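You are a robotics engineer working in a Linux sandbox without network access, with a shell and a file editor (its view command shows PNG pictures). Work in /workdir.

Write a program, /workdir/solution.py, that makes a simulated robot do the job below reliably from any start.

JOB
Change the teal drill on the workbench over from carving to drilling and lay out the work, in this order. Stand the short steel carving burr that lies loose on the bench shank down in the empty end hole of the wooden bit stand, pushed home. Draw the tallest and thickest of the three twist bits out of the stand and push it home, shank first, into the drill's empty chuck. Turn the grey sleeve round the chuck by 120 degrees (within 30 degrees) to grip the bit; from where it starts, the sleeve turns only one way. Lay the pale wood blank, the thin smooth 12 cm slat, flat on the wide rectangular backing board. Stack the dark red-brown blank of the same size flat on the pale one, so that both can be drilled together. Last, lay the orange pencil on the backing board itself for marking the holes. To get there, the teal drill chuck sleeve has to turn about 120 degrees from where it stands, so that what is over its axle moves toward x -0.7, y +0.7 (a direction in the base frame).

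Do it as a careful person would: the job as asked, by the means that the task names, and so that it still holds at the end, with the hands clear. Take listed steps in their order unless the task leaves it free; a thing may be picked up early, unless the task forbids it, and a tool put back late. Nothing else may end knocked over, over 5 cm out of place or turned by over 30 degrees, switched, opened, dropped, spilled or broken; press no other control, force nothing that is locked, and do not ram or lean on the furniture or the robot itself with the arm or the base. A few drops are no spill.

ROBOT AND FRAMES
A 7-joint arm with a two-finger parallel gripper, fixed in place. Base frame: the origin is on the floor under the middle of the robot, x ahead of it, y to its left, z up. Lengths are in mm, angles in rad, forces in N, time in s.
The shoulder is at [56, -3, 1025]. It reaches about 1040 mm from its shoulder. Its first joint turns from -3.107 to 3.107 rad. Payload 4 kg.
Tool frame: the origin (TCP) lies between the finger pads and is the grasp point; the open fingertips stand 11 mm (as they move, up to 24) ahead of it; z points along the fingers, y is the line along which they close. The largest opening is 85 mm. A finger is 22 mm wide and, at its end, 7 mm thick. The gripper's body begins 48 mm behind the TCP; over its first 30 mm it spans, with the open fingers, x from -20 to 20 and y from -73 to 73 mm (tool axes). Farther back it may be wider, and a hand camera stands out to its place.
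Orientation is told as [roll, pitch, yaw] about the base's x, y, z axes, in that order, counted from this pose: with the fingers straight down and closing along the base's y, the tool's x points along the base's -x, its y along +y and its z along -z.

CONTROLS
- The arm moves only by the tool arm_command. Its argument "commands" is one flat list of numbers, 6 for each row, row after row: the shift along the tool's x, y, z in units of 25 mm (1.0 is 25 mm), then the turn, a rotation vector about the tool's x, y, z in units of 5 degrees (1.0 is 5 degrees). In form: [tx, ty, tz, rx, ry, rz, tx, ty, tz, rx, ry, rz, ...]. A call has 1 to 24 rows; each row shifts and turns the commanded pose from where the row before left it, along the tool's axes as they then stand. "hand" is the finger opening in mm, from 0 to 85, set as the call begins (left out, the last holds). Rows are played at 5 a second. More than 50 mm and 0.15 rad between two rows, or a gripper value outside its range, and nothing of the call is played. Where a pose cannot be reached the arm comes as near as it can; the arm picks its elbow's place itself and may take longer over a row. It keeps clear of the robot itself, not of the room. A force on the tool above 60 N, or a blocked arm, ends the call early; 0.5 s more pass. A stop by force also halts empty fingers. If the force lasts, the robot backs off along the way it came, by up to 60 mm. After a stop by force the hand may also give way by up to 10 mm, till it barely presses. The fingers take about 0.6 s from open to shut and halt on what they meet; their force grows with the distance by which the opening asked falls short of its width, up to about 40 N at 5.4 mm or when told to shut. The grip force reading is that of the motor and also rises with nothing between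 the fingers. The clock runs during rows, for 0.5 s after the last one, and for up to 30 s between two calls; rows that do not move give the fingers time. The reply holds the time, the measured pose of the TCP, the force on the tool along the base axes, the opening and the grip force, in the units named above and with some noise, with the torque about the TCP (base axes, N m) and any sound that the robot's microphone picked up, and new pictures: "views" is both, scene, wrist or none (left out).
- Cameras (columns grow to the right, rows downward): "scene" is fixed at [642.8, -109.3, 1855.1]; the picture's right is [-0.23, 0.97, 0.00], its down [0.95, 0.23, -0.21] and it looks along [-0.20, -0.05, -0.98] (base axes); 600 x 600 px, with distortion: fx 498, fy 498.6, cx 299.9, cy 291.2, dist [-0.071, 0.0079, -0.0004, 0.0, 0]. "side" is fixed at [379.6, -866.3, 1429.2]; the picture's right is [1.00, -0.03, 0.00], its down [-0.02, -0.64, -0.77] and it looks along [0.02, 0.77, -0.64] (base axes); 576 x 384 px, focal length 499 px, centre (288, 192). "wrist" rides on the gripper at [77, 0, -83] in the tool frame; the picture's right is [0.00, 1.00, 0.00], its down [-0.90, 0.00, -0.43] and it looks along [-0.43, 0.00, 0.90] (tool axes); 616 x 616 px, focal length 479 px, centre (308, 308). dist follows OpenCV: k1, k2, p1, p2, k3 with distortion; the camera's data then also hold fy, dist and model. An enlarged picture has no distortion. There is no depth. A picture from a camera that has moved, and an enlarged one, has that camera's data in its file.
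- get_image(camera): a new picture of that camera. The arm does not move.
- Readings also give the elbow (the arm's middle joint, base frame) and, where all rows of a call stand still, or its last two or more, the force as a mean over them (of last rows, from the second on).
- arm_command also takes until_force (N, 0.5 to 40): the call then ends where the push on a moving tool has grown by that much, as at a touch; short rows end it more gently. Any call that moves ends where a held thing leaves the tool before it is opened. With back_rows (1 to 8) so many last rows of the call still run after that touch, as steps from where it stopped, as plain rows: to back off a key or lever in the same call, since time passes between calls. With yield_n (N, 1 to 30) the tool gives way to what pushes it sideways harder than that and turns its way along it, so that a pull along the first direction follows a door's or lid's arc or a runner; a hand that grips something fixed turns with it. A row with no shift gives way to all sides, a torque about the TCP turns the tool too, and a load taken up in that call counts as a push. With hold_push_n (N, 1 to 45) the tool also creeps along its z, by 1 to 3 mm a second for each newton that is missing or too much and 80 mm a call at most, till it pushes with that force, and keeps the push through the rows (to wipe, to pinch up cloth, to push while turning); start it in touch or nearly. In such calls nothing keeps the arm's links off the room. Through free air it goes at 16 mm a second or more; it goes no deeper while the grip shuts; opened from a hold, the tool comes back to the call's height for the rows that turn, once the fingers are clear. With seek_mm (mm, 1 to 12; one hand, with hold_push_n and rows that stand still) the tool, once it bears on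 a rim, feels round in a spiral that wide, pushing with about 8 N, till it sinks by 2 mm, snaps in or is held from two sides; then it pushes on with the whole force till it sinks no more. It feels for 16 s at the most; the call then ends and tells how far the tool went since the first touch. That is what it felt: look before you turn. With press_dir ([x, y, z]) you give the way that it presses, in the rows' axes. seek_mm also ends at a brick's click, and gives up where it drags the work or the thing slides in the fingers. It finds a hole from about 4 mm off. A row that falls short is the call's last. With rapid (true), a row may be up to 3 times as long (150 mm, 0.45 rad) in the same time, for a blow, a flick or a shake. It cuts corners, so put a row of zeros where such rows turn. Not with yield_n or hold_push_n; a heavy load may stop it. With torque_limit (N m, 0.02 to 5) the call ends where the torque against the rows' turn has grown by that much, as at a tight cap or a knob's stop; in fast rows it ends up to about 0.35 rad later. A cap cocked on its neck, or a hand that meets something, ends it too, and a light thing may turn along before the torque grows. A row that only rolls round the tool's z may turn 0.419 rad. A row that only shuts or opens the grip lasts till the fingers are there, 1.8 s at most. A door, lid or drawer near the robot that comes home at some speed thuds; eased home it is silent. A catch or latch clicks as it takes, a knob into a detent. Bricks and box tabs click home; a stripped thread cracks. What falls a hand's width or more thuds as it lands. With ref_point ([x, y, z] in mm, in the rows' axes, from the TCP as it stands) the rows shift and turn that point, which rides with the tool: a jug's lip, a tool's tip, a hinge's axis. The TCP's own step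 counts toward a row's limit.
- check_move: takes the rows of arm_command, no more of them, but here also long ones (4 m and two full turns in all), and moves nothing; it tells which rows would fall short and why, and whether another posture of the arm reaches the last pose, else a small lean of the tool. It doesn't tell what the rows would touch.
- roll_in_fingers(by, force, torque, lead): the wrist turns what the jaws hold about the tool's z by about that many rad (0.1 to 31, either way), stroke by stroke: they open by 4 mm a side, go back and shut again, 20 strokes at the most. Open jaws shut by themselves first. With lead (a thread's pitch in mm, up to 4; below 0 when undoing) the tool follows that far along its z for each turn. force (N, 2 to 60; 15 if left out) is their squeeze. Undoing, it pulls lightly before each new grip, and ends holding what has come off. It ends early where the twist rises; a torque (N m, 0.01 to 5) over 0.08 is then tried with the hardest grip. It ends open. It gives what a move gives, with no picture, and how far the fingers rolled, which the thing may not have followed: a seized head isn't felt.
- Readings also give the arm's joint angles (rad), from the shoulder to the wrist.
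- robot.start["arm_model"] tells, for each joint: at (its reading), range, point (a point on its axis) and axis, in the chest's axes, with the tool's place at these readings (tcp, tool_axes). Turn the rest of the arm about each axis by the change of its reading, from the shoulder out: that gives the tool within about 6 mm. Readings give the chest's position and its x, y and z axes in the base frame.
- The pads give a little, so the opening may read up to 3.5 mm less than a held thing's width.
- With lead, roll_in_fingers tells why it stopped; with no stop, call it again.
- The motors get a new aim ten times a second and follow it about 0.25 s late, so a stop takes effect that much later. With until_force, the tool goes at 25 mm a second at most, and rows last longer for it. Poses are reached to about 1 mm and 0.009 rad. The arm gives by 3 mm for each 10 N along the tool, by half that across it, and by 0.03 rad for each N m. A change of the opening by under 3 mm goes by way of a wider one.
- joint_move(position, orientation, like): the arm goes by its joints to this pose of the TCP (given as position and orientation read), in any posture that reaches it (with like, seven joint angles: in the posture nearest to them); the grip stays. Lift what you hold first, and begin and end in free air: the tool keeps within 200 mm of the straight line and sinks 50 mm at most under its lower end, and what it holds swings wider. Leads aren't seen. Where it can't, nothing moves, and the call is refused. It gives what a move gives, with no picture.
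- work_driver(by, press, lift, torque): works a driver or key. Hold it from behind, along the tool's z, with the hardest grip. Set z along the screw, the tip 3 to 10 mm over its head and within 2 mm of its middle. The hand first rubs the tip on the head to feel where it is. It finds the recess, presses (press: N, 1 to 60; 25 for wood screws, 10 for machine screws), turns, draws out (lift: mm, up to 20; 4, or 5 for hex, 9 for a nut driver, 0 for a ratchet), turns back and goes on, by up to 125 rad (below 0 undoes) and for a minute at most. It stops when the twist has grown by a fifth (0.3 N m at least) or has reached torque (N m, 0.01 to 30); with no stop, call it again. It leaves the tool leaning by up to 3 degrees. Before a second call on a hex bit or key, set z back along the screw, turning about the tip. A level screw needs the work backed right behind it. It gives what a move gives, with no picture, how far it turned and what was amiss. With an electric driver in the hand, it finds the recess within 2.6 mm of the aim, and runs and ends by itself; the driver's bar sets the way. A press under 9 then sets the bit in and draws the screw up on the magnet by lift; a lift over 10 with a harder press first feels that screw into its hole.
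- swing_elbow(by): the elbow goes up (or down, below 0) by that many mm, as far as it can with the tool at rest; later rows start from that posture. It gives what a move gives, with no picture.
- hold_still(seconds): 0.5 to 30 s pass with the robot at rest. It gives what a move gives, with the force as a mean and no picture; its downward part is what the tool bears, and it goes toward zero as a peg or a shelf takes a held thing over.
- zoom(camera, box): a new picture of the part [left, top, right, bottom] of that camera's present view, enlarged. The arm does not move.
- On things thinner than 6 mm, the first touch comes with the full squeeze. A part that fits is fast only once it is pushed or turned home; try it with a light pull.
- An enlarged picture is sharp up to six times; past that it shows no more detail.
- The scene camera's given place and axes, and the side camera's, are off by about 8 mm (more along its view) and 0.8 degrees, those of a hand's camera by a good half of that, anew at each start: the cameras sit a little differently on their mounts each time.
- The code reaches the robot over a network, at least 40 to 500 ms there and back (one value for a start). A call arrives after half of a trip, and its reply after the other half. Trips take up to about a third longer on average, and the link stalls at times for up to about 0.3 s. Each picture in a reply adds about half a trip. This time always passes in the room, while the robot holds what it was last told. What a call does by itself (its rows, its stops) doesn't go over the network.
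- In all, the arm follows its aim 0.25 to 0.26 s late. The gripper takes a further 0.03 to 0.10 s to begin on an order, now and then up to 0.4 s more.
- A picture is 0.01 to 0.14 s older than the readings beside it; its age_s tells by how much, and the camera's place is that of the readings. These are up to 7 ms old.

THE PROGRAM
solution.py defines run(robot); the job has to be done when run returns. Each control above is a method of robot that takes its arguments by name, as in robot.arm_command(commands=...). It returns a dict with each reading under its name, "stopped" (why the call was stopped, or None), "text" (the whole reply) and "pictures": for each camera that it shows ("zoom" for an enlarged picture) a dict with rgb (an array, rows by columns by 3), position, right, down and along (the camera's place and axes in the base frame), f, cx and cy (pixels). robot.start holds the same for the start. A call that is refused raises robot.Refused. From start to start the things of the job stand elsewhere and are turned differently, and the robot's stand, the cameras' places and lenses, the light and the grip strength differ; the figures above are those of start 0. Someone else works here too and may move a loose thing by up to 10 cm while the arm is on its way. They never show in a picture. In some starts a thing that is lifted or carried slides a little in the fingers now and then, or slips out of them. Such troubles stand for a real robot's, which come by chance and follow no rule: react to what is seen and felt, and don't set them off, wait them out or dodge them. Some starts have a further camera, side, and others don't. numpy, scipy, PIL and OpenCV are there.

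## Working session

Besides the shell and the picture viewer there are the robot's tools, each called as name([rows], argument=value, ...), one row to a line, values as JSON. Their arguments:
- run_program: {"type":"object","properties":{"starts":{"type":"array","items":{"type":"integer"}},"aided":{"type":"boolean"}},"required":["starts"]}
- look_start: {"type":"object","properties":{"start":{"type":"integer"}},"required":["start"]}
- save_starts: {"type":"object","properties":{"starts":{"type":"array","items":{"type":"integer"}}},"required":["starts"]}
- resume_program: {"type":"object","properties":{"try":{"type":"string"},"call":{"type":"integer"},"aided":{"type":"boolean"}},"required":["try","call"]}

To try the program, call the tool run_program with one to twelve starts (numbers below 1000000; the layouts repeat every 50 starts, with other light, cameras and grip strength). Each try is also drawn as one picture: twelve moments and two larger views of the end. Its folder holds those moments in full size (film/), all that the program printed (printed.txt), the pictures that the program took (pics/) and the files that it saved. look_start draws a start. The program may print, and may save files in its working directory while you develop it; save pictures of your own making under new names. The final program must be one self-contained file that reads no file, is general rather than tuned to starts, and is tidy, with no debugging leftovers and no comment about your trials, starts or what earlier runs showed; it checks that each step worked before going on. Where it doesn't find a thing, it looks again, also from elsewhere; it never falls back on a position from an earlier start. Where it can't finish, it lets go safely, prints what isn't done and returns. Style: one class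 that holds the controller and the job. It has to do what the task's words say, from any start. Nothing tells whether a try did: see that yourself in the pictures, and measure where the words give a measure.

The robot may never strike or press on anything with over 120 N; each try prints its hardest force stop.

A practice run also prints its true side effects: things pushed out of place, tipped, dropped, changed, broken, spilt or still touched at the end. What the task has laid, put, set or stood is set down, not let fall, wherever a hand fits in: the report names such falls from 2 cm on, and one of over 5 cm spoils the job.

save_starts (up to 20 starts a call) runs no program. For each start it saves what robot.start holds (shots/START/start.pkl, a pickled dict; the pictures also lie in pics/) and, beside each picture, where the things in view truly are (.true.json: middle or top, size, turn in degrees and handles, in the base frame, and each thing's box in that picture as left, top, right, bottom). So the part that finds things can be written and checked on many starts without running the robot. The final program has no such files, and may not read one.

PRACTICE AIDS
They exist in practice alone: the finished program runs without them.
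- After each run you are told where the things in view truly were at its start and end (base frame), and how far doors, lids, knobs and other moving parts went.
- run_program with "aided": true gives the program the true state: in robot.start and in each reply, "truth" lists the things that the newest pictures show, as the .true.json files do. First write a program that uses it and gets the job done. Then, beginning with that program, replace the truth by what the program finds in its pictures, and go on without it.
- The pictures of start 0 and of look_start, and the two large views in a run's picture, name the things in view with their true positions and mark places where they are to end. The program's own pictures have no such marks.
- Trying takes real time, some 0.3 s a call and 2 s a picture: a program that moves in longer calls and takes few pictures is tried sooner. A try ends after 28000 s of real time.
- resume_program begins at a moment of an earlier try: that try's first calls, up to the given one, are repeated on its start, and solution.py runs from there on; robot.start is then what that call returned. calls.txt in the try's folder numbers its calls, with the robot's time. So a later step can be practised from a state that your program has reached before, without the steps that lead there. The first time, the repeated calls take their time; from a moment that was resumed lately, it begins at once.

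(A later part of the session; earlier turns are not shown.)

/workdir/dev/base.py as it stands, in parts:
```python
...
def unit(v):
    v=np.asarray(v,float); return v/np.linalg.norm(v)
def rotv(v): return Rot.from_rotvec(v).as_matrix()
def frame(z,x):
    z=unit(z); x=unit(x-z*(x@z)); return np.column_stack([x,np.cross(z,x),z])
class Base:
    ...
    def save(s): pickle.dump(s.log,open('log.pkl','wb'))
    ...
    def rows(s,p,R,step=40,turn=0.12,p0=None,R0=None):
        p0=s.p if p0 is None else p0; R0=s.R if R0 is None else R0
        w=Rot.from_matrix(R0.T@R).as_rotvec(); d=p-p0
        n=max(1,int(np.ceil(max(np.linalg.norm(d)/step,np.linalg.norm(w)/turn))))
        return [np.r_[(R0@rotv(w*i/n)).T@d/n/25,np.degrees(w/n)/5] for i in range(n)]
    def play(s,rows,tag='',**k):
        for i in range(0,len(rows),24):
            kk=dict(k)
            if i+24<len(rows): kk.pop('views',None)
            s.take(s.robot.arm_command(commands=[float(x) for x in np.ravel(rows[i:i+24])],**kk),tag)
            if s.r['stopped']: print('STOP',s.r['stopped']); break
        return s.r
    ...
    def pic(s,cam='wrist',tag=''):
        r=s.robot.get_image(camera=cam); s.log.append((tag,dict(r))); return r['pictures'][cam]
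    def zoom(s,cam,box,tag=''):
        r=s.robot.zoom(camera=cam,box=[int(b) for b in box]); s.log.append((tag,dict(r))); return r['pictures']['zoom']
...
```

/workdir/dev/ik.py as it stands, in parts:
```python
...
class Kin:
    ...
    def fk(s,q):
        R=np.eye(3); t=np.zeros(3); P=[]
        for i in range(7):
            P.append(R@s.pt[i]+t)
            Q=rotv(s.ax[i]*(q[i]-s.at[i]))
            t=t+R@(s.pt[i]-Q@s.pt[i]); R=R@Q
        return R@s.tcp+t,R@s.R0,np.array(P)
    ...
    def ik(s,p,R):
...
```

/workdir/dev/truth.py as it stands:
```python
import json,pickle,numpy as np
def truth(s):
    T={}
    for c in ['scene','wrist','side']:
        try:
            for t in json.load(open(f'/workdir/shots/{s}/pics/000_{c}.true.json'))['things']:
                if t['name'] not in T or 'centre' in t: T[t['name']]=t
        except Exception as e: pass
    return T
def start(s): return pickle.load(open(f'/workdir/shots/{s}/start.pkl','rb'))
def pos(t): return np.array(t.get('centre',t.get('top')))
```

run_program(starts=[2], aided=true)

```text
start 2: the program ran to its end; ended at 65 s after 39 calls; force stops 0; side effects: none; picture: runs/004_start2/film.png
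truly, at the start (base frame, mm): carving burr middle [40.0, -404.0, 803.0], turned 28.0 degrees; fourth stand hole top [138.0, -480.0, 808.0], turned -90.0 degrees; thick drill bit middle [166.0, -480.0, 857.0], turned 180.0 degrees; teal drill chuck mouth top [4.0, -604.0, 835.0], turned 89.0 degrees; teal drill chuck sleeve middle [-9.0, -604.0, 835.0], turned to 0.0 degrees (shut 0.0, open 240.0); pale wood blank middle [444.0, -308.0, 809.0], turned -166.0 degrees; backing board top [450.0, -610.0, 822.0], turned -90.0 degrees; dark wood blank middle [646.0, -410.0, 809.0], turned 168.0 degrees; orange pencil middle [755.0, -494.0, 803.0], turned 14.0 degrees; thin drill bit middle [222.0, -480.0, 847.0], turned 180.0 degrees; medium drill bit middle [194.0, -480.0, 852.0], turned 180.0 degrees; wooden bit stand middle [180.0, -480.0, 817.0], turned 180.0 degrees
truly, at the end (base frame, mm): carving burr middle [40.0, -404.0, 803.0], turned 28.0 degrees; fourth stand hole top [138.0, -480.0, 808.0], turned -90.0 degrees; thick drill bit middle [166.0, -480.0, 857.0], turned 180.0 degrees; teal drill chuck mouth top [4.0, -604.0, 835.0], turned 89.0 degrees; teal drill chuck sleeve middle [-9.0, -604.0, 835.0], turned to 0.0 degrees (shut 0.0, open 240.0); pale wood blank middle [444.0, -308.0, 809.0], turned -166.0 degrees; backing board top [450.0, -610.0, 822.0], turned -90.0 degrees; dark wood blank middle [646.0, -410.0, 809.0], turned 168.0 degrees; orange pencil middle [755.0, -494.0, 803.0], turned 14.0 degrees; medium drill bit middle [194.0, -480.0, 852.0], turned 180.0 degrees; wooden bit stand middle [180.0, -480.0, 817.0], turned 180.0 degrees; thin drill bit middle [222.0, -480.0, 847.0], turned 180.0 degrees; teal drill chuck middle [1.0, -604.0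, 835.0], turned to 0.0 degrees (shut 0.0, open 360.0); wood paring middle [210.0, -720.0, 802.0], turned -60.0 degrees; teal drill middle [-147.0, -680.0, 827.0], turned 0.0 degrees; teal drill direction switch middle [-180.0, -646.0, 827.0], slid to -0.0 (shut 0.0, open 6.0)
truly, parts that move: teal drill chuck sleeve turns from 0 (shut) to 240 (open) degrees: 0 at the start, 0 to 0 on the way, 0 at the end; teal drill chuck turns from 0 (shut) to 360 (open) degrees: 0 at the start, 0 to 0 on the way, 0 at the end; middle bench drawer slides from 0 (shut) to 360 (open) mm: 0 at the start, 0 to 0 on the way, 0 at the end; teal drill direction switch slides from 0 (shut) to 6 (open) mm: -0 at the start, -0 to -0 on the way, -0 at the end
ss 45.5 [ 101.  -405.9  823.7] [-0.005, -0.001, -3.14] [-0.8, 0.9, 0.5] [0.01, 0.01, 0.01] 0.1 21.5 [-1.468, 0.548, 0.007, 1.944, -0.005, 0.653, 1.48] None
unpress 46.9 [ 102.1 -406.   825.9] [-0.004, -0.001, -3.14] [-0.5, -0.6, -0.2] [-0.03, 0.01, -0.03] 0.1 20.9 [-1.464, 0.545, 0.007, 1.943, -0.005, 0.66, 1.477] None
unpress 48.3 [ 102.1 -406.   825.9] [-0.004, -0.001, -3.14] [0.5, 0.7, 0.1] [0.01, 0.04, 0.03] 0.1 21.9 [-1.464, 0.545, 0.007, 1.943, -0.005, 0.66, 1.477] None
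unpress 49.7 [ 102.2 -405.6  827.1] [-0.004, -0.001, -3.14] [0.0, 1.1, 0.5] [0.02, -0.02, 0.01] 0.1 22.0 [-1.464, 0.541, 0.007, 1.943, -0.005, 0.663, 1.477] None
open 51.1 [ 102.  -406.1  832.4] [-0.004, -0.001, -3.14] [0.7, 0.4, -0.1] [-0.02, -0.02, 0.0] 20.4 0.1 [-1.466, 0.532, 0.007, 1.936, -0.005, 0.679, 1.477] None
STOP stopped in row 10: the force on the tool changed by as much as was asked; the commanded pose now lies on the row's line, as far along as the tool got
touch 53.8 [ 101.9 -404.9  824.1] [-0.004, -0.001, -3.14] [-0.8, 1.5, 0.6] [0.01, -0.01, 0.0] 20.4 0.1 [-1.464, 0.546, 0.007, 1.948, -0.005, 0.653, 1.477] stopped in row 10: the force on the tool changed by as much as was asked; the commanded pose now lies on the row's line, as far along as the tool got
open 55.2 [ 100.8 -405.1  828.8] [-0.004, -0.001, -3.14] [-0.2, -0.1, 0.9] [-0.02, 0.0, -0.01] 54.8 0.1 [-1.468, 0.536, 0.007, 1.943, -0.005, 0.667, 1.48] None
STOP stopped in row 12: the force on the tool changed by as much as was asked; the commanded pose now lies on the row's line, as far along as the tool got
touch 58.2 [ 101.2 -405.5  820.2] [-0.004, 0.0, -3.14] [-0.8, 0.4, -0.8] [-0.02, 0.01, -0.01] 54.8 0.0 [-1.468, 0.555, 0.007, 1.95, -0.005, 0.641, 1.478] stopped in row 12: the force on the tool changed by as much as was asked; the commanded pose now lies on the row's line, as far along as the tool got
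open 59.6 [ 102.3 -405.7  825.6] [-0.004, 0.0, -3.14] [-0.6, 1.4, -0.3] [-0.01, 0.01, -0.02] 84.8 0.1 [-1.464, 0.545, 0.007, 1.944, -0.005, 0.656, 1.477] None
STOP stopped in row 17: the force on the tool changed by as much as was asked; the commanded pose now lies on the row's line, as far along as the tool got
touch 63.7 [ 101.2 -406.   810.9] [-0.004, 0.0, -3.14] [0.4, -1.0, 1.3] [-0.04, -0.03, 0.03] 84.8 0.7 [-1.468, 0.574, 0.005, 1.957, -0.005, 0.614, 1.478] stopped in row 17: the force on the tool changed by as much as was asked; the commanded pose now lies on the row's line, as far along as the tool got
```

```bash
cd /workdir; cut -c1-220 runs/004_start2/printed.txt | head -70
```

```text
[-1.472  0.399 -0.     1.862  0.     0.881  1.472]
 jump err [-0.2  0.1  0.1] [-0.002  0.003  0.002] q [-1.47, 0.398, 0.005, 1.864, 0.002, 0.878, 1.475] None t 11.5
time_s: 11.5
position: [99.8, -403.9, 903.1]
orientation: [0.002, -0.003, -3.14]
contact_force: [0.3, 0.2, 0.0]
wrist_torque: [-0.01, 0.0, 0.0]
width: 85.2
gripper_force: 0.1
joint angles: [-1.47, 0.398, 0.005, 1.864, 0.002, 0.878, 1.475]
elbow: [71.3, -162.1, 1411.3]
chest position: [-0.1, 0.0, 1024.8]
chest axes: [[1.0, 0.0, 0.0], [0.0, 1.0, 0.0], [0.0, 0.0, 1.0]]
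hold 12.7 [  99.8 -404.   903.2] [0.002, -0.003, -3.14] [0.2, 0.0, 0.5] [0.0, -0.01, 0.02] 85.2 0.0 [-1.47, 0.398, 0.005, 1.864, 0.002, 0.878, 1.473] None
hold 13.8 [  99.7 -404.   903.1] [0.002, -0.003, -3.14] [0.2, 0.2, -0.2] [0.02, 0.01, -0.01] 85.2 0.0 [-1.47, 0.398, 0.005, 1.864, 0.002, 0.878, 1.473] None
hold 14.9 [  99.8 -404.   903.1] [0.002, -0.003, -3.14] [0.8, -0.1, -0.5] [0.0, 0.01, 0.01] 85.2 0.1 [-1.47, 0.398, 0.005, 1.864, 0.002, 0.878, 1.473] None
zero 16.1 [  99.8 -404.   903.1] [0.002, -0.003, -3.14] [0.3, 0.1, 0.4] [0.01, 0.05, -0.02] 0.1 21.5 [-1.47, 0.398, 0.005, 1.864, 0.002, 0.878, 1.473] None
zero 16.9 [  99.7 -404.   903.1] [0.002, -0.003, -3.14] [-0.9, -0.4, -0.6] [-0.02, 0.0, 0.01] 0.1 21.3 [-1.47, 0.398, 0.005, 1.864, 0.002, 0.878, 1.473] None
x40 17.7 [ 139.2 -404.5  901.5] [0.001, -0.007, -3.142] [0.6, -1.1, 0.6] [0.03, -0.02, 0.0] 0.1 21.6 [-1.377, 0.414, -0.002, 1.843, 0.01, 0.885, 1.37] None
hold 19.3 [ 139.1 -404.7  901.8] [0.001, -0.003, -3.14] [0.3, -0.1, 0.5] [-0.01, 0.01, 0.02] 0.1 21.5 [-1.381, 0.412, -0.003, 1.843, 0.007, 0.883, 1.374] None
zero 20.1 [ 139.1 -404.7  901.8] [0.001, -0.003, -3.14] [0.5, 0.5, 0.3] [0.01, 0.01, 0.02] 0.1 21.2 [-1.381, 0.414, -0.003, 1.843, 0.007, 0.883, 1.374] None
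x-.5 21.1 [ 138.9 -404.7  902.3] [0.003, -0.003, -3.141] [0.7, -0.5, 0.5] [-0.02, 0.03, 0.04] 0.1 21.6 [-1.382, 0.412, -0.003, 1.845, 0.007, 0.885, 1.375] None
x-.5 21.9 [ 139.  -404.6  902.1] [0.001, -0.003, -3.14] [0.4, -0.3, 0.9] [0.01, -0.02, -0.03] 0.1 21.1 [-1.381, 0.412, -0.003, 1.845, 0.007, 0.883, 1.375] None
x-.5 22.7 [ 137.9 -404.2  903.1] [0.001, -0.003, -3.14] [0.3, -0.2, 0.0] [-0.01, 0.01, 0.01] 0.1 21.2 [-1.384, 0.408, -0.003, 1.845, 0.007, 0.887, 1.377] None
x-.5 23.6 [ 138.  -404.2  903. ] [0.001, -0.003, -3.14] [0.3, -0.5, 0.0] [0.02, -0.01, 0.0] 0.1 21.8 [-1.384, 0.408, -0.003, 1.845, 0.007, 0.887, 1.377] None
y+.5 24.4 [ 137.8 -405.3  903.1] [0.003, -0.003, -3.14] [0.2, 0.0, 0.0] [0.04, -0.01, 0.0] 0.1 21.2 [-1.384, 0.41, -0.003, 1.841, 0.007, 0.887, 1.379] None
y+.5 25.2 [ 137.6 -405.2  902.8] [0.001, -0.003, -3.14] [-0.2, -0.8, 0.6] [0.05, 0.0, 0.01] 0.1 21.6 [-1.384, 0.41, -0.003, 1.841, 0.007, 0.887, 1.379] None
y+.5 26.0 [ 137.7 -405.2  902.9] [0.001, -0.003, -3.14] [1.2, -0.2, 0.5] [-0.04, -0.02, -0.01] 0.1 21.6 [-1.384, 0.41, -0.003, 1.841, 0.007, 0.887, 1.379] None
y+.5 26.8 [ 138.5 -406.6  902.8] [0.001, -0.003, -3.14] [0.6, 0.3, -0.4] [0.01, 0.02, 0.01] 0.1 21.4 [-1.382, 0.414, -0.003, 1.838, 0.007, 0.888, 1.377] None
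x-37.5 28.2 [  99.4 -404.2  903. ] [0.003, -0.003, -3.14] [0.0, 0.2, -0.4] [-0.04, 0.0, -0.01] 0.1 21.3 [-1.468, 0.398, 0.009, 1.864, 0.0, 0.878, 1.477] None
low err [ 1.9 -0.9 -0.5] [0.005 0.001 0.002] q [-1.464, 0.527, 0.009, 1.936, -0.005, 0.686, 1.477] F [0.2, 0.5, 0.7] w 0.1 t 29.2
STOP stopped in row 14: the force on the tool changed by as much as was asked; the commanded pose now lies on the row's line, as far along as the tool got
touch 32.6 [ 101.8 -406.2  823.8] [-0.004, -0.001, -3.14] [0.0, 0.0, 0.0] [0.04, 0.01, -0.01] 0.1 22.0 [-1.466, 0.548, 0.007, 1.944, -0.005, 0.654, 1.478] stopped in row 14: the force on the tool changed by as much as wa
time_s: 32.6
position: [101.8, -406.2, 823.8]
orientation: [-0.004, -0.001, -3.14]
contact_force: [0.0, 0.0, 0.0]
wrist_torque: [0.04, 0.01, -0.01]
width: 0.1
gripper_force: 22.0
joint angles: [-1.466, 0.548, 0.007, 1.944, -0.005, 0.654, 1.478]
elbow: [80.2, -220.9, 1383.5]
joints allow a turn about the tool's z of: [5.585, -2.618]
chest position: [-0.1, 0.0, 1024.8]
chest axes: [[1.0, 0.0, 0.0], [0.0, 1.0, 0.0], [0.0, 0.0, 1.0]]
stopped in row 14: the force on the tool changed by as much as was asked; the commanded pose now lies on the row's line, as far along as the tool got
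hold 34.2 [ 101.8 -406.2  823.8] [-0.004, -0.001, -3.14] [0.4, 0.0, 0.4] [0.02, 0.01, 0.04] 0.1 21.4 [-1.466, 0.548, 0.007, 1.944, -0.005, 0.653, 1.478] None
press 35.6 [ 101.  -406.2  823.7] [-0.004, 0.0, -3.14] [1.2, 0.3, 1.7] [-0.04, -0.05, -0.01] 0.1 21.7 [-1.468, 0.548, 0.007, 1.944, -0.007, 0.651, 1.482] None
press 37.0 [ 101.1 -406.2  823.7] [-0.004, 0.0, -3.14] [1.2, 0.4, 5.1] [0.02, 0.01, -0.01] 0.1 21.6 [-1.468, 0.548, 0.007, 1.944, -0.007, 0.653, 1.48] None
press 38.4 [ 101.1 -406.2  823.6] [-0.004, 0.0, -3.14] [0.2, 2.2, 6.9] [0.02, -0.02, 0.0] 0.1 20.9 [-1.468, 0.548, 0.007, 1.944, -0.007, 0.653, 1.48] None
press 39.9 [ 101.  -406.2  823.6] [-0.004, 0.0, -3.14] [0.0, 1.1, 7.0] [0.02, 0.02, 0.02] 0.1 21.4 [-1.468, 0.548, 0.007, 1.944, -0.007, 0.653, 1.48] None
unpress 41.3 [ 101.  -406.2  823.6] [-0.004, 0.0, -3.14] [-0.8, 1.5, 6.8] [0.02, -0.02, 0.05] 0.1 21.6 [-1.468, 0.548, 0.007, 1.944, -0.007, 0.653, 1.48] None
unpress 42.7 [ 101.  -405.9  823.7] [-0.002, 0.0, -3.142] [1.1, -1.6, 2.4] [-0.06, -0.02, 0.01] 0.1 21.6 [-1.468, 0.546, 0.007, 1.948, -0.005, 0.649, 1.478] None
unpress 44.1 [ 101.  -405.9  823.7] [-0.003, 0.0, -3.14] [0.5, -0.6, 3.2] [-0.03, 0.03, -0.05] 0.1 21.2 [-1.468, 0.548, 0.007, 1.946, -0.005, 0.653, 1.48] None
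unpress 45.5 [ 101.  -405.9  823.7] [-0.005, -0.001, -3.14] [-0.8, 0.9, 0.5] [0.01, 0.01, 0.01] 0.1 21.5 [-1.468, 0.548, 0.007, 1.944, -0.005, 0.653, 1.48] None
unpress 46.9 [ 102.1 -406.   825.9] [-0.004, -0.001, -3.14] [-0.5, -0.6, -0.2] [-0.03, 0.01, -0.03] 0.1 20.9 [-1.464, 0.545, 0.007, 1.943, -0.005, 0.66, 1.477] None
unpress 48.3 [ 102.1 -406.   825.9] [-0.004, -0.001, -3.14] [0.5, 0.7, 0.1] [0.01, 0.04, 0.03] 0.1 21.9 [-1.464, 0.545, 0.007, 1.943, -0.005, 0.66, 1.477] None
unpress 49.7 [ 102.2 -405.6  827.1] [-0.004, -0.001, -3.14] [0.0, 1.1, 0.5] [0.02, -0.02, 0.01] 0.1 22.0 [-1.464, 0.541, 0.007, 1.943, -0.005, 0.663, 1.477] None
open 51.1 [ 102.  -406.1  832.4] [-0.004, -0.001, -3.14] [0.7, 0.4, -0.1] [-0.02, -0.02, 0.0] 20.4 0.1 [-1.466, 0.532, 0.007, 1.936, -0.005, 0.679, 1.477] None
STOP stopped in row 10: the force on the tool changed by as much as was asked; the commanded pose now lies on the row's line, as far along as the tool got
touch 53.8 [ 101.9 -404.9  824.1] [-0.004, -0.001, -3.14] [-0.8, 1.5, 0.6] [0.01, -0.01, 0.0] 20.4 0.1 [-1.464, 0.546, 0.007, 1.948, -0.005, 0.653, 1.477] stopped in row 10: the force on the tool changed by as much as wa
open 55.2 [ 100.8 -405.1  828.8] [-0.004, -0.001, -3.14] [-0.2, -0.1, 0.9] [-0.02, 0.0, -0.01] 54.8 0.1 [-1.468, 0.536, 0.007, 1.943, -0.005, 0.667, 1.48] None
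STOP stopped in row 12: the force on the tool changed by as much as was asked; the commanded pose now lies on the row's line, as far along as the tool got
touch 58.2 [ 101.2 -405.5  820.2] [-0.004, 0.0, -3.14] [-0.8, 0.4, -0.8] [-0.02, 0.01, -0.01] 54.8 0.0 [-1.468, 0.555, 0.007, 1.95, -0.005, 0.641, 1.478] stopped in row 12: the force on the tool changed by as much as was
open 59.6 [ 102.3 -405.7  825.6] [-0.004, 0.0, -3.14] [-0.6, 1.4, -0.3] [-0.01, 0.01, -0.02] 84.8 0.1 [-1.464, 0.545, 0.007, 1.944, -0.005, 0.656, 1.477] None
STOP stopped in row 17: the force on the tool changed by as much as was asked; the commanded pose now lies on the row's line, as far along as the tool got
touch 63.7 [ 101.2 -406.   810.9] [-0.004, 0.0, -3.14] [0.4, -1.0, 1.3] [-0.04, -0.03, 0.03] 84.8 0.7 [-1.468, 0.574, 0.005, 1.957, -0.005, 0.614, 1.478] stopped in row 17: the force on the tool changed by as much as was
```

```bash
cd /workdir; cat > dev/ctl.py <<'E'
class Ctl(Base):
    def __init__(s,robot):
        super().__init__(robot); s.k=Kin(robot.start); s.cp=s.p; s.cR=s.R
        np.set_printoptions(precision=2,suppress=True,linewidth=200)
    @property
    def q(s): return np.array(s.r['joint angles'])
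    def show(s,tag):
        print(tag,s.r['time_s'],s.p,'F',s.r['contact_force'],'T',s.r['wrist_torque'],'w',s.r['width'],s.r['gripper_force'],(s.r['stopped'] or '')[:70], [l for l in s.r['text'].split('\n') if not l.split(':')[0] in ('time_s','position','orientation','contact_force','wrist_torque','width','gripper_force','joint angles','elbow','chest position','chest axes') and not l.startswith(('joints allow','stopped in row'))])
    def jump(s,p,R,like=None,tag=''):
        super().jump(p,R,like,tag); s.cp=np.array(p,float); s.cR=R
    def mv(s,p,R=None,step=40,turn=0.12,rest=0,tag='',**k):
        p=np.array(p,float); R=s.cR if R is None else R; p0=s.cp
        s.play(s.rows(p,R,step,turn,s.cp,s.cR)+[np.zeros(6)]*rest,tag,**k)
        if s.r['stopped'] and np.linalg.norm(p-p0)>0.01:
            d=unit(p-p0); p=p0+d*((s.p-p0)@d)
        s.cp=p; s.cR=R
        if tag: s.show(tag)
    def fine(s,p,R=None,tol=0.5,tag='',**k):
        R=s.cR if R is None else R
        s.mv(p,R,rest=1,**k)
        for i in range(5):
            e=p-s.p; w=Rot.from_matrix(R@s.R.T).as_rotvec()
            print('   fine',e,w*1000)
            if np.linalg.norm(e)<tol: break
            s.mv(s.cp+0.7*e,rotv(0.5*w)@s.cR,rest=1)
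        if tag: s.show(tag)
    def hand(s,w,tag='',**k): s.mv(s.cp,rest=3,hand=w,tag=tag,**k)
    def goto(s,poses,tag=''):
        c,q,m=s.k.best(poses,s.q); print(tag,'cost',c,'margin',m); s.jump(*poses[0],q,tag)
    def truth(s,*names):
        T={t['name']:t for t in s.log[-1][1].get('truth',[])}
        for n in names: print('    truth',n,{a:b for a,b in T.get(n,{}).items() if a in ('centre','tilt','yaw','now','foot_top_z')})
    def azimuth(s,fn,u,v,rng):
        best=None
        for az in rng:
            e=u*np.cos(np.radians(az))+v*np.sin(np.radians(az)); poses=fn(e)
            c=s.k.best(poses,s.q)[0]
            if best is None or c<best[0]: best=(c,az,poses)
        print('az',best[1]); return best[2]
E
cat > dev/e3.py <<'E'
def run(robot):
    s=Ctl(robot)
    try: job(s,robot)
    finally: s.save()
def job(s,robot):
    T={t['name']:t for t in robot.start['truth']}
    P=lambda n: np.array(T[n].get('centre',T[n].get('top')))
    u=-unit(T['teal drill chuck sleeve']['axis']); v=np.cross(Z,u)
    b=P('carving burr'); h=P('fourth stand hole')
    d=-v*np.cos(np.radians(2))-u*np.sin(np.radians(2)); a=np.radians(15)
    R=frame(d*np.sin(a)-Z*np.cos(a),-d)
    tip=b-26*d
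    corner=tip+12*d; corner[2]=800.3
    p=corner-R@[11,0,24]
    s.goto([(p+Z*100,R),(p,R)],'burr')
    s.mv(p+Z*40,hand=20,views='wrist',tag='above')
    s.fine(p+Z*4)
    s.mv(p-Z*3,step=0.7,until_force=2.5,tag='touch')
    s.hand(0,'grip',views='wrist')
    end=s.R.T@(b+26*d-s.p); ax=s.R.T@d; print('end',end,ax)
    s.mv(s.cp+Z*100,step=15,views='both',tag='lift'); s.truth('carving burr')
    s.zoom('wrist',[208,280,408,480])
    def poses(e):
        R=frame(-e*np.cos(a)-Z*np.sin(a),Z); return [(h+Z*z-R@end,R) for z in (130,0)]
    (p1,R),(p0,_)=s.azimuth(poses,u,v,range(90,181,15))
    s.goto([(p1,R),(p0,R)],'hole')
    s.mv(p0+Z*40,step=20,views='both',tag='over'); s.truth('carving burr')
    s.zoom('wrist',[208,280,408,480])
    s.fine(p0+Z*29)
    for z in range(27,7,-2):
        s.mv(s.cp-Z*2,rest=2,tag=f'in {z}')
        if abs(s.r['contact_force'][2])>8: break
    s.pic('scene'); s.truth('carving burr')
    s.hand(16,'open',views='both'); s.truth('carving burr')
    s.mv(s.cp+Z*2,rest=2,views='both',tag='up'); s.truth('carving burr')
    s.hand(0,'regrip',views='wrist')
    for z in range(5):
        s.mv(s.cp-Z*1,rest=3,tag=f'push')
    for z in range(10):
        s.mv(s.cp+Z*1,rest=3,tag=f'pull')
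    s.pic('scene'); s.truth('carving burr','wooden bit stand')
E
cat dev/base.py dev/ik.py dev/ctl.py dev/e3.py > solution.py
```

```text
(no output)
```

run_program(starts=[2], aided=true)

```text
start 2: the program crashed; ended at 12 s after 8 calls; force stops 0; side effects: burr is still touched; picture: runs/005_start2/film.png
truly, at the start (base frame, mm): carving burr middle [40.0, -404.0, 803.0], turned 28.0 degrees; fourth stand hole top [138.0, -480.0, 808.0], turned -90.0 degrees; thick drill bit middle [166.0, -480.0, 857.0], turned 180.0 degrees; teal drill chuck mouth top [4.0, -604.0, 835.0], turned 89.0 degrees; teal drill chuck sleeve middle [-9.0, -604.0, 835.0], turned to 0.0 degrees (shut 0.0, open 240.0); pale wood blank middle [444.0, -308.0, 809.0], turned -166.0 degrees; backing board top [450.0, -610.0, 822.0], turned -90.0 degrees; dark wood blank middle [646.0, -410.0, 809.0], turned 168.0 degrees; orange pencil middle [755.0, -494.0, 803.0], turned 14.0 degrees; thin drill bit middle [222.0, -480.0, 847.0], turned 180.0 degrees; medium drill bit middle [194.0, -480.0, 852.0], turned 180.0 degrees; wooden bit stand middle [180.0, -480.0, 817.0], turned 180.0 degrees
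truly, at the end (base frame, mm): carving burr middle [40.0, -403.0, 903.0], turned 174.0 degrees; fourth stand hole top [138.0, -480.0, 808.0], turned -90.0 degrees; thick drill bit middle [166.0, -480.0, 857.0], turned 180.0 degrees; teal drill chuck mouth top [4.0, -604.0, 835.0], turned 89.0 degrees; teal drill chuck sleeve middle [-9.0, -604.0, 835.0], turned to 0.0 degrees (shut 0.0, open 240.0); pale wood blank middle [444.0, -308.0, 809.0], turned -166.0 degrees; backing board top [450.0, -610.0, 822.0], turned -90.0 degrees; dark wood blank middle [646.0, -410.0, 809.0], turned 168.0 degrees; orange pencil middle [755.0, -494.0, 803.0], turned 14.0 degrees; medium drill bit middle [194.0, -480.0, 852.0], turned 180.0 degrees; wooden bit stand middle [180.0, -480.0, 817.0], turned 180.0 degrees; thin drill bit middle [222.0, -480.0, 847.0], turned 180.0 degrees; teal drill chuck middle [1.0, -604.0, 835.0], turned to 0.0 degrees (shut 0.0, open 360.0); teal drill middle [-147.0, -680.0, 827.0], turned 0.0 degrees; teal drill direction switch middle [-180.0, -646.0, 827.0], slid to -0.0 (shut 0.0, open 6.0); teal drill trigger middle [-187.0, -668.0, 828.0], slid to -0.0 (shut 0.0, open 9.0)
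truly, parts that move: teal drill chuck sleeve turns from 0 (shut) to 240 (open) degrees: 0 at the start, 0 to 0 on the way, 0 at the end; teal drill chuck turns from 0 (shut) to 360 (open) degrees: 0 at the start, 0 to 0 on the way, 0 at the end; middle bench drawer slides from 0 (shut) to 360 (open) mm: 0 at the start, 0 to 0 on the way, 0 at the end; teal drill direction switch slides from 0 (shut) to 6 (open) mm: -0 at the start, -0 to -0 on the way, -0 at the end; teal drill trigger slides from 0 (shut) to 9 (open) mm: -0 at the start, -0 to -0 on the way, -0 at the end
burr cost 2.261057731069886 margin 0.2782702914170412
burr jump err [ 0.17  0.62 -0.03] [-0.  0. -0.] q [-0.609, 0.415, 1.347, 2.143, -0.721, 0.761, -2.365] None t 3.5
above 4.5 [  39.8 -395.4  866.3] F [-0.1, -0.2, 0.3] T [-0.01, 0.0, 0.01] w 20.3 0.0  []
   fine [ 0.03 -0.32 -0.17] [-1.63  4.89 -0.99]
STOP stopped in row 8: the force on the tool changed by as much as was asked; the commanded pose now lies on the row's line, as far along as the tool got
touch 7.7 [  40.7 -394.7  826.1] F [0.6, -0.1, -0.6] T [-0.01, -0.02, 0.02] w 20.3 0.0 stopped in row 8: the force on the tool changed by as much as was aske []
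grip 9.5 [  40.6 -394.7  826.1] F [0.5, -0.3, -0.4] T [0.02, -0.01, 0.02] w 5.7 39.5  ['mean force: [0.29, 0.16, 0.02]']
end [-28.19  -0.42  31.4 ] [-0.97 -0.    0.26]
lift 11.6 [  40.  -394.4  926.5] F [0.5, 0.4, -0.4] T [0.0, 0.02, -0.01] w 5.7 39.7  []
    truth carving burr {'centre': [40.0, -403.0, 903.0], 'yaw': 174.0, 'tilt': 89, 'foot_top_z': [900.0, 907.0]}
az 150
hole cost 1.4366890108785373 margin 0.43451867508625597
Traceback (most recent call last):
  File "solution.py", line 136, in run
    try: job(s,robot)
         ~~~^^^^^^^^^
  File "solution.py", line 159, in job
    s.goto([(p1,R),(p0,R)],'hole')
    ~~~~~~^^^^^^^^^^^^^^^^^^^^^^^^
  File "solution.py", line 123, in goto
    c,q,m=s.k.best(poses,s.q); print(tag,'cost',c,'margin',m); s.jump(*poses[0],q,tag)
                                                               ~~~~~~^^^^^^^^^^^^^^^^^
  File "solution.py", line 104, in jump
    super().jump(p,R,like,tag); s.cp=np.array(p,float); s.cR=R
    ~~~~~~~~~~~~^^^^^^^^^^^^^^
  File "solution.py", line 39, in jump
    s.take(s.robot.joint_move(position=[float(x) for x in p],orientation=[float(x) for x in Rot.from_matrix(R@DOWN).as_euler('xyz')],**k),tag)
           ~~~~~~~~~~~~~~~~~~^^^^^^^^^^^^^^^^^^^^^^^^^^^^^^^^^^^^^^^^^^^^^^^^^^^^^^^^^^^^^^^^^^^^^^^^^^^^^^^^^^^^^^^^^^^^^^^^^^^^^^^^^^^^
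Refused: it found no way there; nothing moved
```

```bash
cd /workdir; cut -c1-220 runs/005_start2/printed.txt | head -60; ls runs/005_start2/pics/*.png
```

```text
burr cost 2.261057731069886 margin 0.2782702914170412
burr jump err [ 0.17  0.62 -0.03] [-0.  0. -0.] q [-0.609, 0.415, 1.347, 2.143, -0.721, 0.761, -2.365] None t 3.5
above 4.5 [  39.8 -395.4  866.3] F [-0.1, -0.2, 0.3] T [-0.01, 0.0, 0.01] w 20.3 0.0  []
   fine [ 0.03 -0.32 -0.17] [-1.63  4.89 -0.99]
STOP stopped in row 8: the force on the tool changed by as much as was asked; the commanded pose now lies on the row's line, as far along as the tool got
touch 7.7 [  40.7 -394.7  826.1] F [0.6, -0.1, -0.6] T [-0.01, -0.02, 0.02] w 20.3 0.0 stopped in row 8: the force on the tool changed by as much as was aske []
grip 9.5 [  40.6 -394.7  826.1] F [0.5, -0.3, -0.4] T [0.02, -0.01, 0.02] w 5.7 39.5  ['mean force: [0.29, 0.16, 0.02]']
end [-28.19  -0.42  31.4 ] [-0.97 -0.    0.26]
lift 11.6 [  40.  -394.4  926.5] F [0.5, 0.4, -0.4] T [0.0, 0.02, -0.01] w 5.7 39.7  []
    truth carving burr {'centre': [40.0, -403.0, 903.0], 'yaw': 174.0, 'tilt': 89, 'foot_top_z': [900.0, 907.0]}
az 150
hole cost 1.4366890108785373 margin 0.43451867508625597
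Traceback (most recent call last):
  File "solution.py", line 136, in run
    try: job(s,robot)
         ~~~^^^^^^^^^
  File "solution.py", line 159, in job
    s.goto([(p1,R),(p0,R)],'hole')
    ~~~~~~^^^^^^^^^^^^^^^^^^^^^^^^
  File "solution.py", line 123, in goto
    c,q,m=s.k.best(poses,s.q); print(tag,'cost',c,'margin',m); s.jump(*poses[0],q,tag)
                                                               ~~~~~~^^^^^^^^^^^^^^^^^
  File "solution.py", line 104, in jump
    super().jump(p,R,like,tag); s.cp=np.array(p,float); s.cR=R
    ~~~~~~~~~~~~^^^^^^^^^^^^^^
  File "solution.py", line 39, in jump
    s.take(s.robot.joint_move(position=[float(x) for x in p],orientation=[float(x) for x in Rot.from_matrix(R@DOWN).as_euler('xyz')],**k),tag)
           ~~~~~~~~~~~~~~~~~~^^^^^^^^^^^^^^^^^^^^^^^^^^^^^^^^^^^^^^^^^^^^^^^^^^^^^^^^^^^^^^^^^^^^^^^^^^^^^^^^^^^^^^^^^^^^^^^^^^^^^^^^^^^^
Refused: it found no way there; nothing moved
runs/005_start2/pics/000_scene.png
runs/005_start2/pics/000_side.png
runs/005_start2/pics/000_wrist.png
runs/005_start2/pics/002_wrist.png
runs/005_start2/pics/006_wrist.png
runs/005_start2/pics/007_scene.png
runs/005_start2/pics/007_wrist.png
runs/005_start2/pics/008_zoom.png
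```

```bash
cd /workdir/dev; python3 - <<'E'
exec(open('base.py').read()+open('ik.py').read())
from truth import *
np.set_printoptions(precision=2,suppress=True,linewidth=200)
k=Kin(start(2))
L=pickle.load(open('../runs/005_start2/log.pkl','rb'))
q0=np.array([r for t,r in L if 'joint angles' in r][-1]['joint angles'])
u=np.array([1,0,0.]);v=np.array([0,1,0.]);a=np.radians(15);h=np.array([138,-480,808.]);end=np.array([-28.19,-0.42,31.4])
az=150;e=u*np.cos(np.radians(az))+v*np.sin(np.radians(az))
R=frame(-e*np.cos(a)-Z*np.sin(a),Z); poses=[(h+Z*z-R@end,R) for z in (130,0)]
c,q1,m=k.best(poses,q0); print(q0,q1)
for t in np.linspace(0,1,11):
    p,R,P=k.fk(q0+t*(q1-q0)); print(p,R[:,2],P[3],P[5])
print(k.ik(*poses[0])[:34])
E
```

```text
[-0.62  0.41  1.33  2.14 -0.72  0.76 -2.36] [-1.94  0.71  0.27  2.1   1.65 -1.51 -0.35]
[  39.91 -394.45  926.5 ] [-0.   -0.26 -0.97] [ 194.54 -109.85 1408.24] [  41.14 -314.7  1225.55]
[ -53.22 -406.75  923.04] [-0.26 -0.27 -0.93] [ 187.6  -133.79 1402.95] [  28.37 -324.27 1209.98]
[-125.13 -432.98  935.32] [-0.45 -0.32 -0.83] [ 176.4  -157.53 1397.36] [  13.41 -332.55 1193.22]
[-168.78 -472.44  950.38] [-0.53 -0.43 -0.73] [ 160.91 -180.33 1391.49] [  -3.48 -339.11 1175.53]
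[-181.48 -518.8   958.09] [-0.52 -0.57 -0.64] [ 141.21 -201.43 1385.33] [ -21.93 -343.61 1157.19]
[-164.38 -562.01  954.25] [-0.4 -0.7 -0.6] [ 117.54 -220.11 1378.9 ] [ -41.5  -345.81 1138.52]
[-121.91 -591.33  941.53] [-0.19 -0.79 -0.58] [  90.22 -235.67 1372.2 ] [ -61.76 -345.59 1119.82]
[ -61.57 -598.43  927.97] [ 0.07 -0.83 -0.56] [  59.72 -247.46 1365.24] [ -82.26 -342.94 1101.42]
[   6.47 -579.41  923.65] [ 0.35 -0.78 -0.52] [  26.6  -254.91 1358.03] [-102.59 -337.96 1083.64]
[  70.19 -535.29  936.88] [ 0.62 -0.66 -0.42] [  -8.46 -257.54 1350.56] [-122.42 -330.82 1066.81]
[ 117.4  -471.17  971.01] [ 0.84 -0.48 -0.26] [ -44.74 -254.97 1342.85] [-141.51 -321.77 1051.22]
[[-1.33  1.39  1.5   2.1  -2.    2.66  2.57]
 [-1.35  1.27  1.38  2.1  -1.86  2.5   2.68]
 [-1.38  1.15  1.24  2.1  -1.77  2.34  2.75]
 [-1.44  1.03  1.1   2.1  -1.7   2.18  2.78]
 [-1.52  0.93  0.93  2.1  -1.64  2.01  2.8 ]
 [-1.62  0.83  0.74  2.1  -1.59  1.84  2.81]
 [-1.77  0.76  0.52  2.1  -1.54  1.67  2.81]
 [-1.94  0.71  0.27  2.1  -1.49  1.51  2.8 ]
 [-2.13  0.69 -0.    2.1  -1.44  1.34  2.78]
 [-2.33  0.71 -0.27  2.1  -1.39  1.17  2.75]
 [-2.5   0.76 -0.52  2.1  -1.32  1.01  2.71]
 [-2.64  0.83 -0.74  2.1  -1.24  0.85  2.65]
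 [-2.75  0.93 -0.93  2.1  -1.12  0.69  2.56]
 [-2.83  1.03 -1.1   2.1  -0.95  0.55  2.41]
 [-2.88  1.15 -1.24  2.1  -0.69  0.42  2.17]
 [-2.92  1.27 -1.38  2.1  -0.27  0.34  1.77]
 [-2.94  1.39 -1.5   2.1   0.25  0.34  1.26]
 [-1.33  1.39  1.5   2.1   1.14 -2.66 -0.57]
 [-1.35  1.27  1.38  2.1   1.28 -2.5  -0.46]
 [-1.38  1.15  1.24  2.1   1.38 -2.34 -0.4 ]
 [-1.44  1.03  1.1   2.1   1.45 -2.18 -0.36]
 [-1.52  0.93  0.93  2.1   1.5  -2.01 -0.34]
 [-1.62  0.83  0.74  2.1   1.55 -1.84 -0.34]
 [-1.77  0.76  0.52  2.1   1.6  -1.67 -0.34]
 [-1.94  0.71  0.27  2.1   1.65 -1.51 -0.35]
 [-2.13  0.69 -0.    2.1   1.7  -1.34 -0.36]
 [-2.33  0.71 -0.27  2.1   1.75 -1.17 -0.39]
 [-2.5   0.76 -0.52  2.1   1.82 -1.01 -0.43]
 [-2.64  0.83 -0.74  2.1   1.91 -0.85 -0.49]
 [-2.75  0.93 -0.93  2.1   2.02 -0.69 -0.58]
 [-2.83  1.03 -1.1   2.1   2.19 -0.55 -0.73]
 [-2.88  1.15 -1.24  2.1   2.45 -0.42 -0.97]
 [-2.92  1.27 -1.38  2.1   2.87 -0.34 -1.37]
 [-2.94  1.39 -1.5   2.1  -2.89 -0.34 -1.88]]
```

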